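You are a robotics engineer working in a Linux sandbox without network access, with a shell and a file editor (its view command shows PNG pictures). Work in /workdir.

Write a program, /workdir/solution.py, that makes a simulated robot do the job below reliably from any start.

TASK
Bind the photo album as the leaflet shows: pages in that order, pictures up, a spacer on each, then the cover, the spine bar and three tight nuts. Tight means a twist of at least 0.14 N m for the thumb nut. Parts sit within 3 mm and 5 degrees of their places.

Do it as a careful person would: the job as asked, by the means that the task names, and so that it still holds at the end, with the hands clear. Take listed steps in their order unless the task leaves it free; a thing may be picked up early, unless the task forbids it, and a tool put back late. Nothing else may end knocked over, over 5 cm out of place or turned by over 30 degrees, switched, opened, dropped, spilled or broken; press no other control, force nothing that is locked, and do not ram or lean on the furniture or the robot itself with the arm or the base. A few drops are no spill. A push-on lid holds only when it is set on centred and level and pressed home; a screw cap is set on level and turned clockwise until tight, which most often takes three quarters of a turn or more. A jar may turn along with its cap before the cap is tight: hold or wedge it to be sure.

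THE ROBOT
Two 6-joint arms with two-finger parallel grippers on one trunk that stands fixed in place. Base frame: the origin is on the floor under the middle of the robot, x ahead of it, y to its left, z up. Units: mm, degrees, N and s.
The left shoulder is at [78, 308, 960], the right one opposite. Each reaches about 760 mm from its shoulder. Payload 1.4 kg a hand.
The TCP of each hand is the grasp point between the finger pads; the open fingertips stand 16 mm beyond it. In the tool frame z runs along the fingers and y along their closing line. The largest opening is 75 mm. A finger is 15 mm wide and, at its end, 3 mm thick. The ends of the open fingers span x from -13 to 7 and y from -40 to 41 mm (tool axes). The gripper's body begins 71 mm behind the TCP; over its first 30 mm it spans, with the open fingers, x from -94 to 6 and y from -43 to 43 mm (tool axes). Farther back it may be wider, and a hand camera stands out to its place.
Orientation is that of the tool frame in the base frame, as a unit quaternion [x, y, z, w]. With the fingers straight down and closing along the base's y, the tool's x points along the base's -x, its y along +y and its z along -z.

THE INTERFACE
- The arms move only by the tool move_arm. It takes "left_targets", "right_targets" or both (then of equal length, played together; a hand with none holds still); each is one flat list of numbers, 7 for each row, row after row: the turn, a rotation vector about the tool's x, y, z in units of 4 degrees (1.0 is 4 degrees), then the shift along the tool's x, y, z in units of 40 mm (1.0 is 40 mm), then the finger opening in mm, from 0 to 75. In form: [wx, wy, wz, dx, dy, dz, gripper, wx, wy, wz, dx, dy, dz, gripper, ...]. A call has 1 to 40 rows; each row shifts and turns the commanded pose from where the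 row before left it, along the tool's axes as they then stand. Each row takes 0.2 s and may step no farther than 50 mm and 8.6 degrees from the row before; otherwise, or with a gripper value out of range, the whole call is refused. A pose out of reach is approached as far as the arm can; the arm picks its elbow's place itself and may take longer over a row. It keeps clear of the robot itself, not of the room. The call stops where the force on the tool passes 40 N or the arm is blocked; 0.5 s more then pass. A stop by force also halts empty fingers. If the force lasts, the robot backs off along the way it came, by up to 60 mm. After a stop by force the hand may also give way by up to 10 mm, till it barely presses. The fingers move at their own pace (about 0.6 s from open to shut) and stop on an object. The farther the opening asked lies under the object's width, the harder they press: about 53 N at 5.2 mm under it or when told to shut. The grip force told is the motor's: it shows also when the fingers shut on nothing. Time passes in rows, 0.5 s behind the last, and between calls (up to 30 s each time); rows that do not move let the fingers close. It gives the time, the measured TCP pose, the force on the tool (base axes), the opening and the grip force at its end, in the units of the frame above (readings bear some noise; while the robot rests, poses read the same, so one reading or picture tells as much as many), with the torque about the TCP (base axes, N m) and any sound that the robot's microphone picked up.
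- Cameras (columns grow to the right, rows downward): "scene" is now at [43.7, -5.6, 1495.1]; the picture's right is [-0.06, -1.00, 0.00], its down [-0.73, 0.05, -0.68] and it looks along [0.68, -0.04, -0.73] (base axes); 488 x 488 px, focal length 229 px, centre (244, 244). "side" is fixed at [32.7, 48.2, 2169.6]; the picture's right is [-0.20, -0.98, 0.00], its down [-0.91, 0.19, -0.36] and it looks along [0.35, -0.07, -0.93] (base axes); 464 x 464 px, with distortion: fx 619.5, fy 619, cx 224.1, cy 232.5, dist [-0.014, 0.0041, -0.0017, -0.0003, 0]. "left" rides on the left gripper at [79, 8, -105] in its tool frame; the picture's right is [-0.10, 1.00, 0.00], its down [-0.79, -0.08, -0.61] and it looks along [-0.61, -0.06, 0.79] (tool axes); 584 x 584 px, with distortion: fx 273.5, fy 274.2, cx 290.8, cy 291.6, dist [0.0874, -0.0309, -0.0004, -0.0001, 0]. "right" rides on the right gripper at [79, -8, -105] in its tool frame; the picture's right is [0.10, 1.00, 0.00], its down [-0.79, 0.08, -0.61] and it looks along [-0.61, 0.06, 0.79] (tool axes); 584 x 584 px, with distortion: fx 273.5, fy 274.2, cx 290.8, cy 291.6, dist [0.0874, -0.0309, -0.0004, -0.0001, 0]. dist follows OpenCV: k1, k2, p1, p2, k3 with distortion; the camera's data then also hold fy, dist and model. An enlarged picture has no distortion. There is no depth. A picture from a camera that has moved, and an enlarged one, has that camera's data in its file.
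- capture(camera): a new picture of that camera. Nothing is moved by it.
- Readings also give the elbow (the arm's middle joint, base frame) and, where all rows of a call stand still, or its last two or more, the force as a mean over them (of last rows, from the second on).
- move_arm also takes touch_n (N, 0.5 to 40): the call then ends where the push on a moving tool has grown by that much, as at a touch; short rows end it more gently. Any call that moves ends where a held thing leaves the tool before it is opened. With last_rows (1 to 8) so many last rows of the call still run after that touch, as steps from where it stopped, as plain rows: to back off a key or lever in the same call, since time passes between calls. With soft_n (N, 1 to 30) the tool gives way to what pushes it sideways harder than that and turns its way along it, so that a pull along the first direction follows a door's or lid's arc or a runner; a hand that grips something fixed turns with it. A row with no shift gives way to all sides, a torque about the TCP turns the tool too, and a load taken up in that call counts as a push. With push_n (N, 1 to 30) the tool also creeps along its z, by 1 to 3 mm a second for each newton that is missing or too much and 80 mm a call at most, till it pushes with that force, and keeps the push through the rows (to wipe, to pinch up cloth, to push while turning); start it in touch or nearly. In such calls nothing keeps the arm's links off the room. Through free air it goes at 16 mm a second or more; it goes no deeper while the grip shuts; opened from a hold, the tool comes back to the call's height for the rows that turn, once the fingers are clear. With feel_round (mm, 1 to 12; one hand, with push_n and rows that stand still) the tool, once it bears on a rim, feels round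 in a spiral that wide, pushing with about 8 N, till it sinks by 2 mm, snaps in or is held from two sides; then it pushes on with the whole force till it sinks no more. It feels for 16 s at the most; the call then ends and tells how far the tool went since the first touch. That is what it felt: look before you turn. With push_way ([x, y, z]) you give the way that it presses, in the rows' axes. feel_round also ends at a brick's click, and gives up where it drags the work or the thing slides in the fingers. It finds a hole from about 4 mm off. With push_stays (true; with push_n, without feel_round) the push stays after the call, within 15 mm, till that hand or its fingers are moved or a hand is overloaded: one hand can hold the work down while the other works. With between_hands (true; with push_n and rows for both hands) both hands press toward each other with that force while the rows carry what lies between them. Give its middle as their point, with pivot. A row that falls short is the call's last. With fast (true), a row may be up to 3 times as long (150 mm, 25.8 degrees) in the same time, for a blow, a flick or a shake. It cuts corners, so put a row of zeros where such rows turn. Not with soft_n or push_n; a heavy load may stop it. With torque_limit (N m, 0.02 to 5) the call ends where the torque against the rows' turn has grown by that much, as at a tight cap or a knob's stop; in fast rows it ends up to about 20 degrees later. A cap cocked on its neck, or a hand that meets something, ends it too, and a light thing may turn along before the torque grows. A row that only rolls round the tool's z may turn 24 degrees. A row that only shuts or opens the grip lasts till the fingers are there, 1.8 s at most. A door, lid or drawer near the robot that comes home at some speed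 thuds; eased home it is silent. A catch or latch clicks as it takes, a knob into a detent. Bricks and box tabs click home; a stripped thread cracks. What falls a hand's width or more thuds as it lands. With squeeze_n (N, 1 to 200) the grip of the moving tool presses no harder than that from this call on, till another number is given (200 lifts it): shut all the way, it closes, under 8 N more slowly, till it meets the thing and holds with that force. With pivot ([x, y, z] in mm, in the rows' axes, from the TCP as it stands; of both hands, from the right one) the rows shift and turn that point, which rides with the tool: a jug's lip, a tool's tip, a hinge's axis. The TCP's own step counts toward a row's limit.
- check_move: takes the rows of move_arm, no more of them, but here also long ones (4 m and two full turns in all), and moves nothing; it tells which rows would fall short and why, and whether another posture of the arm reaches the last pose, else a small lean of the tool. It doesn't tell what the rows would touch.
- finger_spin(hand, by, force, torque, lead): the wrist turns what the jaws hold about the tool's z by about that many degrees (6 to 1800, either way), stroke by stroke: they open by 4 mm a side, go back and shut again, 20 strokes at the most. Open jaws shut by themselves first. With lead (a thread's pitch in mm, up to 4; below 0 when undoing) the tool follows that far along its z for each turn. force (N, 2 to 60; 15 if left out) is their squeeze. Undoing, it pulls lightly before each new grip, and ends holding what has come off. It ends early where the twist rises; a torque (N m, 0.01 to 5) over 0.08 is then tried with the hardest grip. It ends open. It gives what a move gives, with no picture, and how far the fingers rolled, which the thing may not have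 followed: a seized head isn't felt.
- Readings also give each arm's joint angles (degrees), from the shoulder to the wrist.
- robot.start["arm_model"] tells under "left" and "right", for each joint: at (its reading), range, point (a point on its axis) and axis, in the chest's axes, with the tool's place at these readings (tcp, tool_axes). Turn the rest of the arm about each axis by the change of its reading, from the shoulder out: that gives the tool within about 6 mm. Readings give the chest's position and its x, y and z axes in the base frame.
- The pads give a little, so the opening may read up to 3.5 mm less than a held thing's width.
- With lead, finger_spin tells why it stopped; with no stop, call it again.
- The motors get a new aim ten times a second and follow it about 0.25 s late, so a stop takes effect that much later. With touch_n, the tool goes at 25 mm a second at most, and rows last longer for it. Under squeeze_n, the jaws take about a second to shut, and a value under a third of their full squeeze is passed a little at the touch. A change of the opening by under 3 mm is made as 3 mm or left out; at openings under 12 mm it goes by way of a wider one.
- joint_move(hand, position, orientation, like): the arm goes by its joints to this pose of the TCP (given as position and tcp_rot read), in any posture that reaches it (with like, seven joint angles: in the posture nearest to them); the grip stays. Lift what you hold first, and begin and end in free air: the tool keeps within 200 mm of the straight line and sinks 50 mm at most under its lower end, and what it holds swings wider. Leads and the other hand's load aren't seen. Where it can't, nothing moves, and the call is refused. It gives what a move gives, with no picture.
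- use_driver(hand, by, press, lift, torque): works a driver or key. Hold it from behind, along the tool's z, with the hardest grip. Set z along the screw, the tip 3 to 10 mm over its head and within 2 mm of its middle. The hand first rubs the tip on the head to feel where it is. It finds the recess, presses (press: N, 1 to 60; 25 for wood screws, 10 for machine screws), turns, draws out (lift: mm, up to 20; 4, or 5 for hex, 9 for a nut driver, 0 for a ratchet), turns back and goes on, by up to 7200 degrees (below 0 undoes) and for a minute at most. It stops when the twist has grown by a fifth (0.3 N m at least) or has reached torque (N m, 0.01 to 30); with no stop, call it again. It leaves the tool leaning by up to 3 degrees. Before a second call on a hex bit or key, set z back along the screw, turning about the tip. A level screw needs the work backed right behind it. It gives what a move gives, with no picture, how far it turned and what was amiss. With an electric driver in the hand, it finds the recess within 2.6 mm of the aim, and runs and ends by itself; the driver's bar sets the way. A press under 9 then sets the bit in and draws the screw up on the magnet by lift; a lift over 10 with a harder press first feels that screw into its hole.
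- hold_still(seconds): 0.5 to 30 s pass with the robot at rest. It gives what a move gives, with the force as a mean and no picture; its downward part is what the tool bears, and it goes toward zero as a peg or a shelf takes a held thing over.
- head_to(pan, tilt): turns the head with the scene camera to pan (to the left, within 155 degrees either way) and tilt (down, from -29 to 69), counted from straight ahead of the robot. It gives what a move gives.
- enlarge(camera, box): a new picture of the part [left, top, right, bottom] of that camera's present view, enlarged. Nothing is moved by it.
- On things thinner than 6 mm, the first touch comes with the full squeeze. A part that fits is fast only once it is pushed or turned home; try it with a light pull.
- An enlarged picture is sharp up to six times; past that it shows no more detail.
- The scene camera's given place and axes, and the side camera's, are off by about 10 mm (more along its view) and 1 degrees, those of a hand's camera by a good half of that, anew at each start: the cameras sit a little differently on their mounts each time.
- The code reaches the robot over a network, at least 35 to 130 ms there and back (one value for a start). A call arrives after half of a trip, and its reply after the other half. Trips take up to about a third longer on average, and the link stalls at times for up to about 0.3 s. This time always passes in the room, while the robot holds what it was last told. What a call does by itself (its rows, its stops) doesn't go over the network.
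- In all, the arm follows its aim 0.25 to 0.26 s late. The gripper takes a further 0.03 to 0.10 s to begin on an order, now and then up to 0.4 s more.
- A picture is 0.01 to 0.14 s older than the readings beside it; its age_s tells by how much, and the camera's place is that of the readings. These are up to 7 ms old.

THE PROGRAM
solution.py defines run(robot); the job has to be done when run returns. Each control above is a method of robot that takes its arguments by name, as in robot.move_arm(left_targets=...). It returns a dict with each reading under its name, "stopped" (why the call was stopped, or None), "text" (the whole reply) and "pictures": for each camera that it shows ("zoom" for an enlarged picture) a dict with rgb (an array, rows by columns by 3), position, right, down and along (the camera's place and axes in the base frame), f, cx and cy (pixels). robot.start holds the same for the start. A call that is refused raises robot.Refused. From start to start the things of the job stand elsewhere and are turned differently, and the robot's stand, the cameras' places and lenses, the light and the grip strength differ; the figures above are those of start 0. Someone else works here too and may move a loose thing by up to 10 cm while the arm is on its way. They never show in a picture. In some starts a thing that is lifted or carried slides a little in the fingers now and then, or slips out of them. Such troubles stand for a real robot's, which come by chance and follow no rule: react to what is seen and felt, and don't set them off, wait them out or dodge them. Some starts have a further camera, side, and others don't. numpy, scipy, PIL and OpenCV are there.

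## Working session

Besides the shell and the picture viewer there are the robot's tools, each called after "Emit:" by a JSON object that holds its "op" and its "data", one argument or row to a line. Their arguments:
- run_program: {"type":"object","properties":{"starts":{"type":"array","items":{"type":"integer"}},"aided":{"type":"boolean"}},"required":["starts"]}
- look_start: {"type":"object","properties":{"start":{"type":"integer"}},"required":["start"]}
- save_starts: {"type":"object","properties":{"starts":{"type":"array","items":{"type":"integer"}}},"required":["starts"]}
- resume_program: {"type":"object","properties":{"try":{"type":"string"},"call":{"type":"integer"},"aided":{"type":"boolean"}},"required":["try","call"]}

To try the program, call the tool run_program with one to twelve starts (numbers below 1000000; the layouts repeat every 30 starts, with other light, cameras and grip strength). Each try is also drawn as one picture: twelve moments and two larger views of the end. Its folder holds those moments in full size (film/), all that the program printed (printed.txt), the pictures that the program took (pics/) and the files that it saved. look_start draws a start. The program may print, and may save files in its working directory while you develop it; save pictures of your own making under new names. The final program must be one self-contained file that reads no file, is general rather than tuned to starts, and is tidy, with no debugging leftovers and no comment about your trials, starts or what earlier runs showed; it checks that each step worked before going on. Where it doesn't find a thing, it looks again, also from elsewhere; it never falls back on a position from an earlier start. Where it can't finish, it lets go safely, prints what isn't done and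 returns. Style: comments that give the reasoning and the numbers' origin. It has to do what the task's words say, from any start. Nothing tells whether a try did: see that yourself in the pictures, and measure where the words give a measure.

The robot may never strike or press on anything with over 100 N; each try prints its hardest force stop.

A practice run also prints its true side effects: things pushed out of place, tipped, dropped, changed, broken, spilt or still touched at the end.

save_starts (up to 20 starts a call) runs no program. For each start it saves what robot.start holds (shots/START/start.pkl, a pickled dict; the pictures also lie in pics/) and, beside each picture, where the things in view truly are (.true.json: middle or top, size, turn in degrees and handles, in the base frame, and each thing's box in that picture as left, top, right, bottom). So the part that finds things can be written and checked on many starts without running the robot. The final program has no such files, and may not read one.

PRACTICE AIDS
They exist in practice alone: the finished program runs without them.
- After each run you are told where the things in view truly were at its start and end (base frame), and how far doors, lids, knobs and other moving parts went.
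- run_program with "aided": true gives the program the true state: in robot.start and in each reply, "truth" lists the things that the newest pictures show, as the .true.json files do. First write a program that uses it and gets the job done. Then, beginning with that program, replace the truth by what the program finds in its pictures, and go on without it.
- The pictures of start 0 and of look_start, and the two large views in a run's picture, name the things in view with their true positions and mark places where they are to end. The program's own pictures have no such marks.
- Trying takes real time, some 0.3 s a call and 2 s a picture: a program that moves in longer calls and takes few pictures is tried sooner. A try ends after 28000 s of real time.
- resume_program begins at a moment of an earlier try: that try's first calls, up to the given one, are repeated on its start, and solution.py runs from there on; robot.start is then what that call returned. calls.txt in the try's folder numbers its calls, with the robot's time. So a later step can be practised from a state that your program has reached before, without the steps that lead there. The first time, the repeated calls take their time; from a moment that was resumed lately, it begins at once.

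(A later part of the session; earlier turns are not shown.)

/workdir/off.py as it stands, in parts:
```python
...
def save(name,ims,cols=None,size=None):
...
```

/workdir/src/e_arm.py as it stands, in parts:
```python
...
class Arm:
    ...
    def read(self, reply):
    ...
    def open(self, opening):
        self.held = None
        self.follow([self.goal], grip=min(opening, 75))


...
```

```bash
cd /workdir; cmp solution.py solution_053.py && echo same; cat t21.py; echo ----; cat off.py | head -60; ls runs | grep 053; ls runs/053_start255 runs/053_start255/film; ls runs/053_start255/pics | tail -12
```

```text
same
exec(open('/workdir/off.py').read())
d='/workdir/runs/046_start212/pics/'
ims=[np.array(Image.open(d+n+'.png').convert('RGB')) for n in ('025_zoom','027_left','029_zoom','042_zoom','044_right','046_zoom','049_right','052_zoom')]
save('m',ims,4,400)
ims=[]
for s in range(213,224):
    f=sorted(glob.glob('/workdir/runs/046_start%d/pics/*_zoom.png'%s),key=lambda f:int(os.path.basename(f).split('_')[0]))
    im=np.array(Image.open(f[-2]).convert('RGB')); cv2.putText(im,str(s),(8,40),0,1.3,(255,255,0),3); ims.append(im)
save('n',ims,4,400)
----
import json, sys, pickle, itertools, time, numpy as np, cv2
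from scipy.spatial.transform import Rotation
from scipy.optimize import least_squares
from scipy import ndimage
from typing import NamedTuple
from PIL import Image, ImageDraw
import os
log=print
def dump(*a,**k): pass
for _f in sorted(os.listdir('/workdir/src')):
    if _f[1]=='_' and _f[0] in 'abcdefghij': exec(compile(open('/workdir/src/'+_f).read(),_f,'exec'))
np.set_printoptions(precision=2, suppress=True, linewidth=200)
TABLE_TOP=ROOM
def campose(p): return pose(Rotation.from_matrix(np.c_[p['right'], p['down'], p['along']]).as_matrix(), p['position'])
def load(f,W=np.eye(4)):
    p=json.load(open(f+'.json')); p['rgb']=np.array(Image.open(f+'.png').convert('RGB')); return View(p,W@campose(p))
def recview(d,W=np.eye(4)):
    return View(dict(rgb=d['rgb'],f=d['f'],fy=d['fy'],cx=d['c'][0],cy=d['c'][1],dist=d['dist']),W@d['T'])
def draw(view,things,s=2,box=None,col=(0,255,0),gain=1.):
    im=cv2.resize(np.clip(view.rgb*gain,0,255).astype(np.uint8),None,fx=s,fy=s,interpolation=cv2.INTER_CUBIC)
    if things:
        P,D=outline(view,things)
        for u in (view.px(P)+.5)*s-.5: cv2.circle(im,(int(round(u[0]*16)),int(round(u[1]*16))),12,col,-1,cv2.LINE_AA,4)
    if box: im=im[box[1]*s:box[3]*s,box[0]*s:box[2]*s]
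    return im
def save(name,ims,cols=None,size=None):
    if not isinstance(ims,list): ims=[ims]
    if size: ims=[cv2.resize(i,None,fx=size/max(i.shape[:2]),fy=size/max(i.shape[:2]),interpolation=cv2.INTER_AREA) for i in ims]
    cols=cols or len(ims); h=max(i.shape[0] for i in ims); w=max(i.shape[1] for i in ims)
    W=np.zeros((h*-(-len(ims)//cols),w*cols,3),np.uint8)
    for k,i in enumerate(ims):
        if i.ndim==2: i=np.dstack([i]*3)
        W[k//cols*h:k//cols*h+i.shape[0],k%cols*w:k%cols*w+i.shape[1]]=i
    Image.fromarray(W).save('/workdir/v/'+name+'.png')
_s=open('/workdir/src/dev.py').read()
import io,base64,glob
exec(_s[_s.index('class Proxy'):_s.index('def checkpoint')])
def run_dir(r): return sorted(glob.glob('/workdir/runs/%s*'%r))[0]
def dview(r,n):
    d=thaw(open(run_dir(r)+'/d%03d.pkl'%n,'rb').read())
    v=View(dict(rgb=cv2.imdecode(d['rgb'],1),f=d['f'][0],fy=d['f'][1],cx=d['c'][0]+.5,cy=d['c'][1]+.5,dist=d['dist']),d['T']); v.balls=d['balls']; v.screens=[s for s in d['screens'] if all(s[0] is not t[0] or gap(s[1],t[1])[0]>12 for t in d['things'])]
    return v,d['things']
def state(r,tag): return thaw(open(run_dir(r)+'/cp_%s.pkl'%tag,'rb').read())[2]
def culprit(bench,arm,q,but=()):
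    B=arm.balls(q,27); out=[]
    for p in (*bench.fixtures.values(),*bench.parts):
        if p is arm.held or p in but: continue
        for sp in p.shape.boxes:
            P=apply(inv(p.T),B[:,:3]); o=np.maximum(sp[:,0]-P,P-sp[:,1]); d=np.linalg.norm(np.maximum(o,0),axis=1)+np.minimum(o.max(1),0)-B[:,3]
            out.append((round(d.min(),1),p.name,int(d.argmin())-len(B),B[d.argmin()].round()))
    return sorted(out,key=lambda t:t[0])[:3]
053_start255
053_start256
053_start257
053_start258
053_start259
053_start260
053_start261
053_start262
053_start263
053_start264
053_start265
053_start266
runs/053_start255:
calls.txt
film
film.png
pics
printed.txt
solution.py

runs/053_start255/film:
00_0s.png
01_45s.png
02_110s.png
03_182s.png
04_284s.png
05_440s.png
06_675s.png
07_886s.png
08_1099s.png
09_1293s.png
10_1591s.png
11_1893s.png
897_zoom.json
897_zoom.png
916_zoom.json
916_zoom.png
935_zoom.json
935_zoom.png
953_zoom.json
953_zoom.png
972_zoom.json
972_zoom.png
990_zoom.json
990_zoom.png
```

```bash
cd /workdir; rm -f v/m.png v/n.png; cat > t40.py <<'E'
exec(open('/workdir/off.py').read())
ims=[];fl=[]
for s in range(255,267):
    f=sorted(glob.glob('/workdir/runs/053_start%d/pics/*_zoom.png'%s),key=lambda f:int(os.path.basename(f).split('_')[0]))
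    print(s,[os.path.basename(x) for x in f[-3:]])
    im=np.array(Image.open(f[-2]).convert('RGB')); cv2.putText(im,str(s),(8,40),0,1.3,(255,255,0),3); ims.append(im)
    g=sorted(glob.glob('/workdir/runs/053_start%d/film/11_*.png'%s))[-1]
    im=np.array(Image.open(g).convert('RGB')); cv2.putText(im,str(s),(8,40),0,1.3,(255,255,0),3); fl.append(im)
save('m',ims,4,450); save('n',fl,4,450)
E
python3 t40.py; for s in $(seq 255 266); do echo "== $s"; tail -5 runs/053_start$s/printed.txt; done
```

```text
255 ['1247_zoom.png', '1254_zoom.png', '1256_zoom.png']
256 ['1185_zoom.png', '1192_zoom.png', '1194_zoom.png']
257 ['1299_zoom.png', '1306_zoom.png', '1308_zoom.png']
258 ['1209_zoom.png', '1216_zoom.png', '1218_zoom.png']
259 ['1189_zoom.png', '1197_zoom.png', '1199_zoom.png']
260 ['1351_zoom.png', '1358_zoom.png', '1360_zoom.png']
261 ['1271_zoom.png', '1278_zoom.png', '1280_zoom.png']
262 ['1329_zoom.png', '1336_zoom.png', '1338_zoom.png']
263 ['1182_zoom.png', '1189_zoom.png', '1191_zoom.png']
264 ['1288_zoom.png', '1295_zoom.png', '1297_zoom.png']
265 ['1203_zoom.png', '1210_zoom.png', '1212_zoom.png']
266 ['1473_zoom.png', '1480_zoom.png', '1482_zoom.png']
== 255
Trying again: the right arm cannot reach far enough.
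The album is bound.
== 256
Trying again: a nut is not where it should be.
The album is bound.
== 257
The album is bound.
== 258
The album is bound.
== 259
The album is bound.
== 260
Trying again: the right hand has missed the nut.
The album is bound.
== 261
The album is bound.
== 262
The album is bound.
== 263
The album is bound.
== 264
The album is bound.
== 265
The album is bound.
== 266
The album is bound.
```

View /workdir/v/m.png

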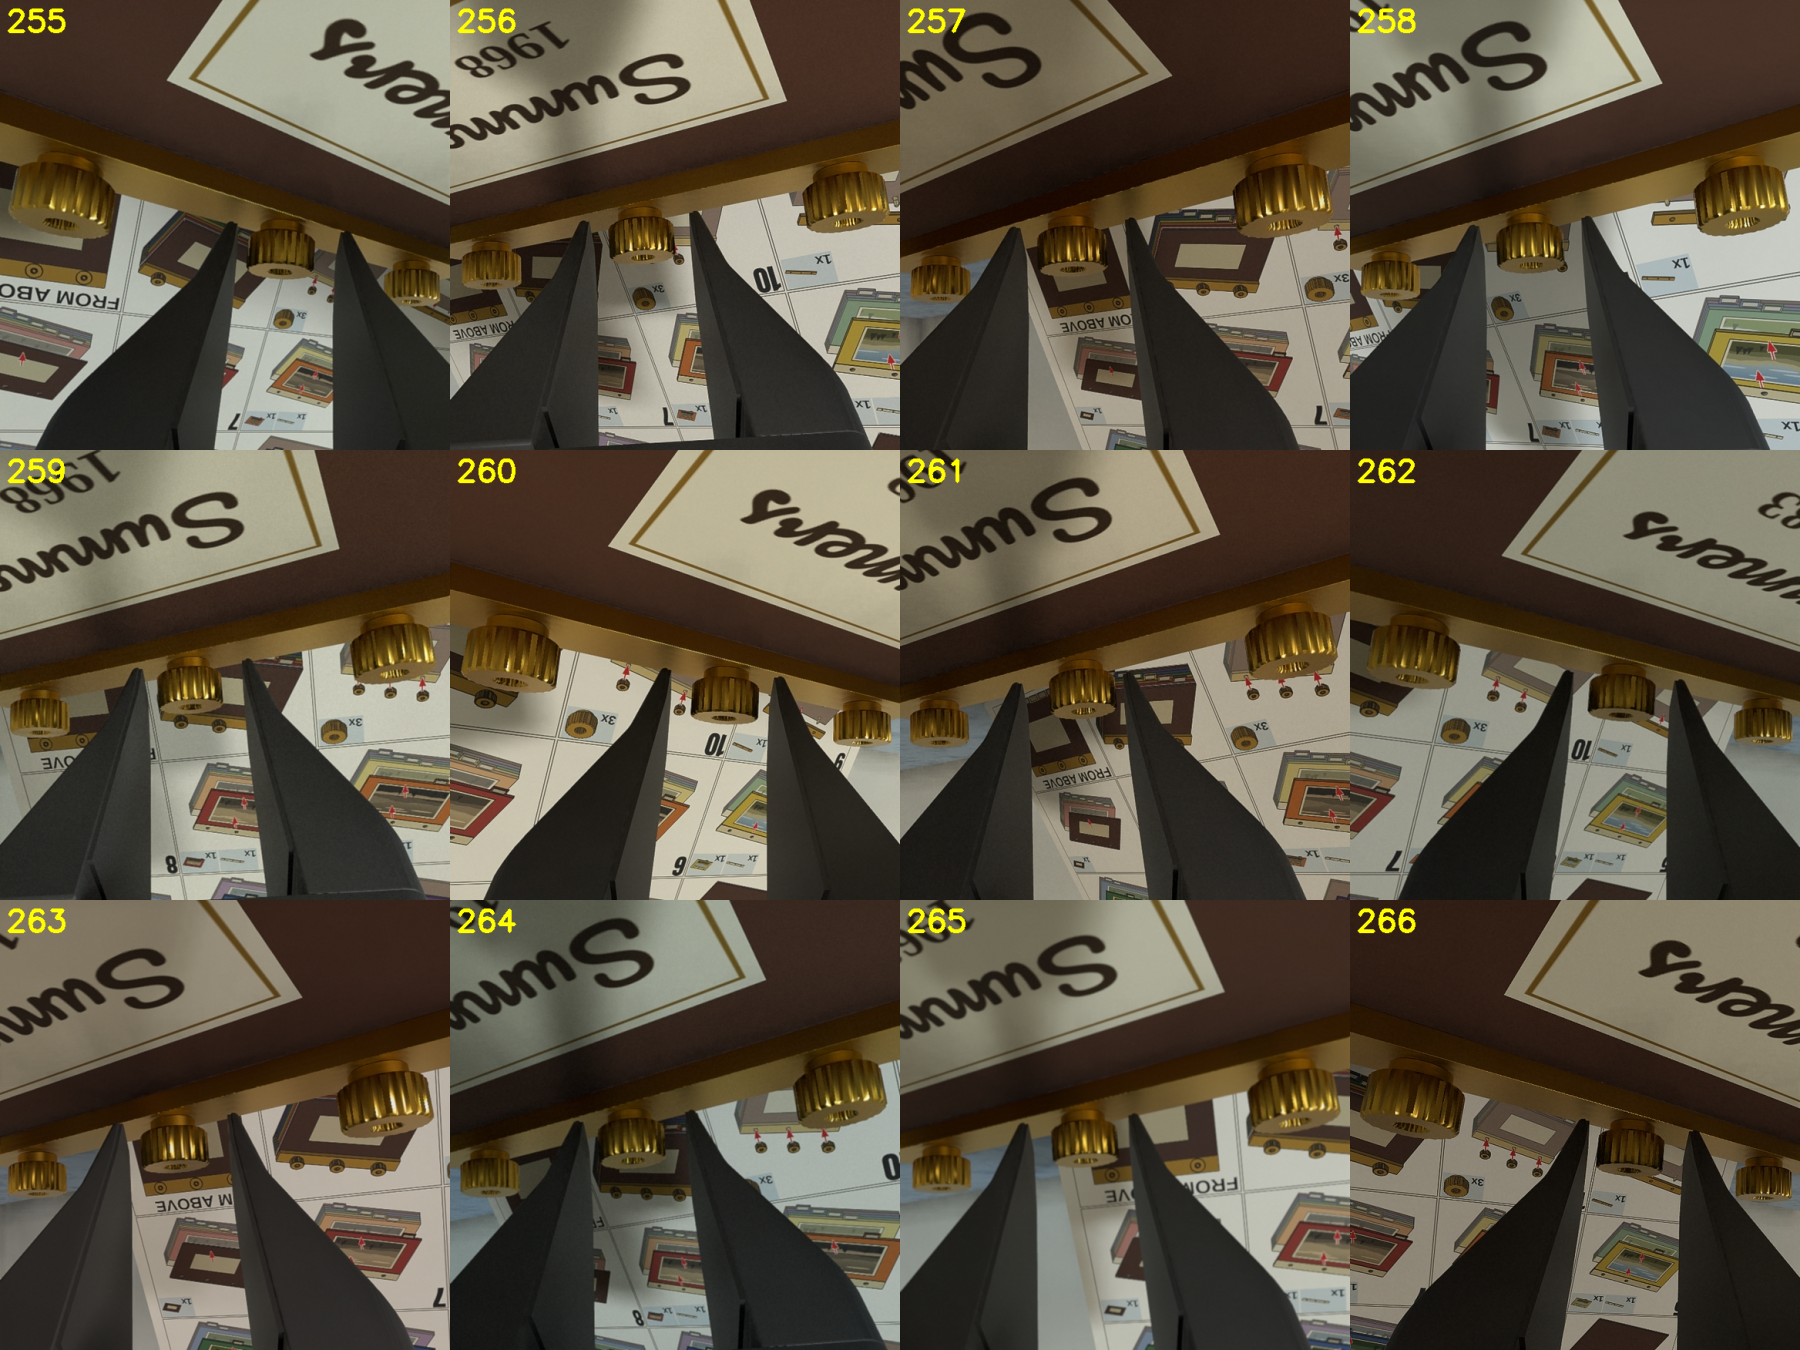

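View /workdir/v/n.png

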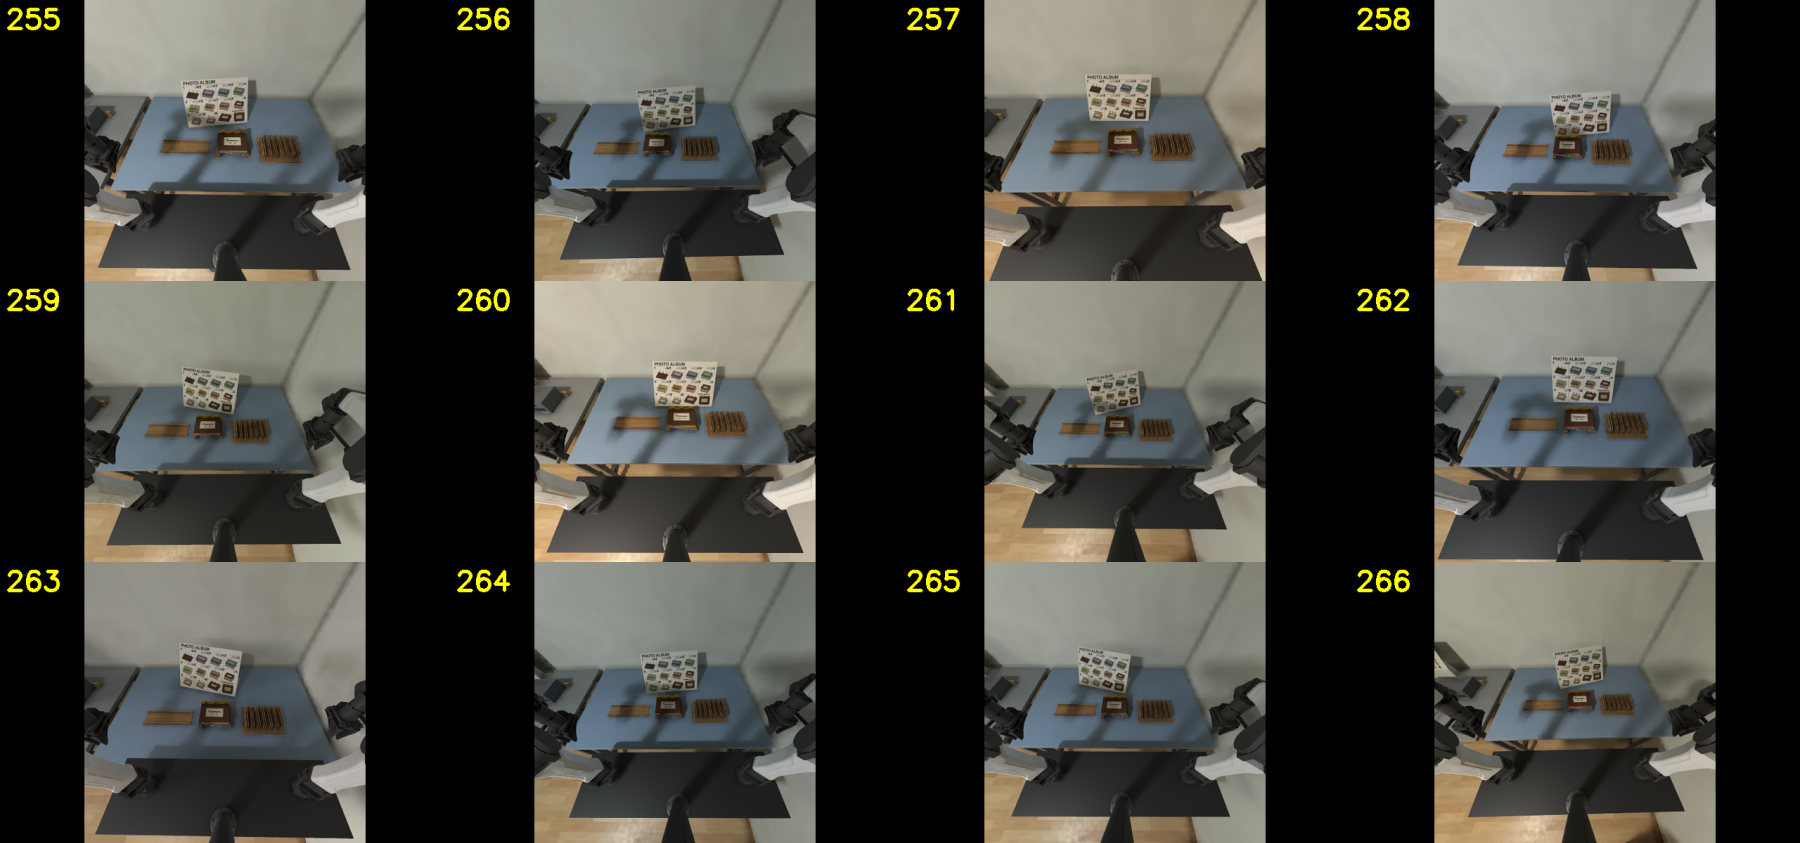

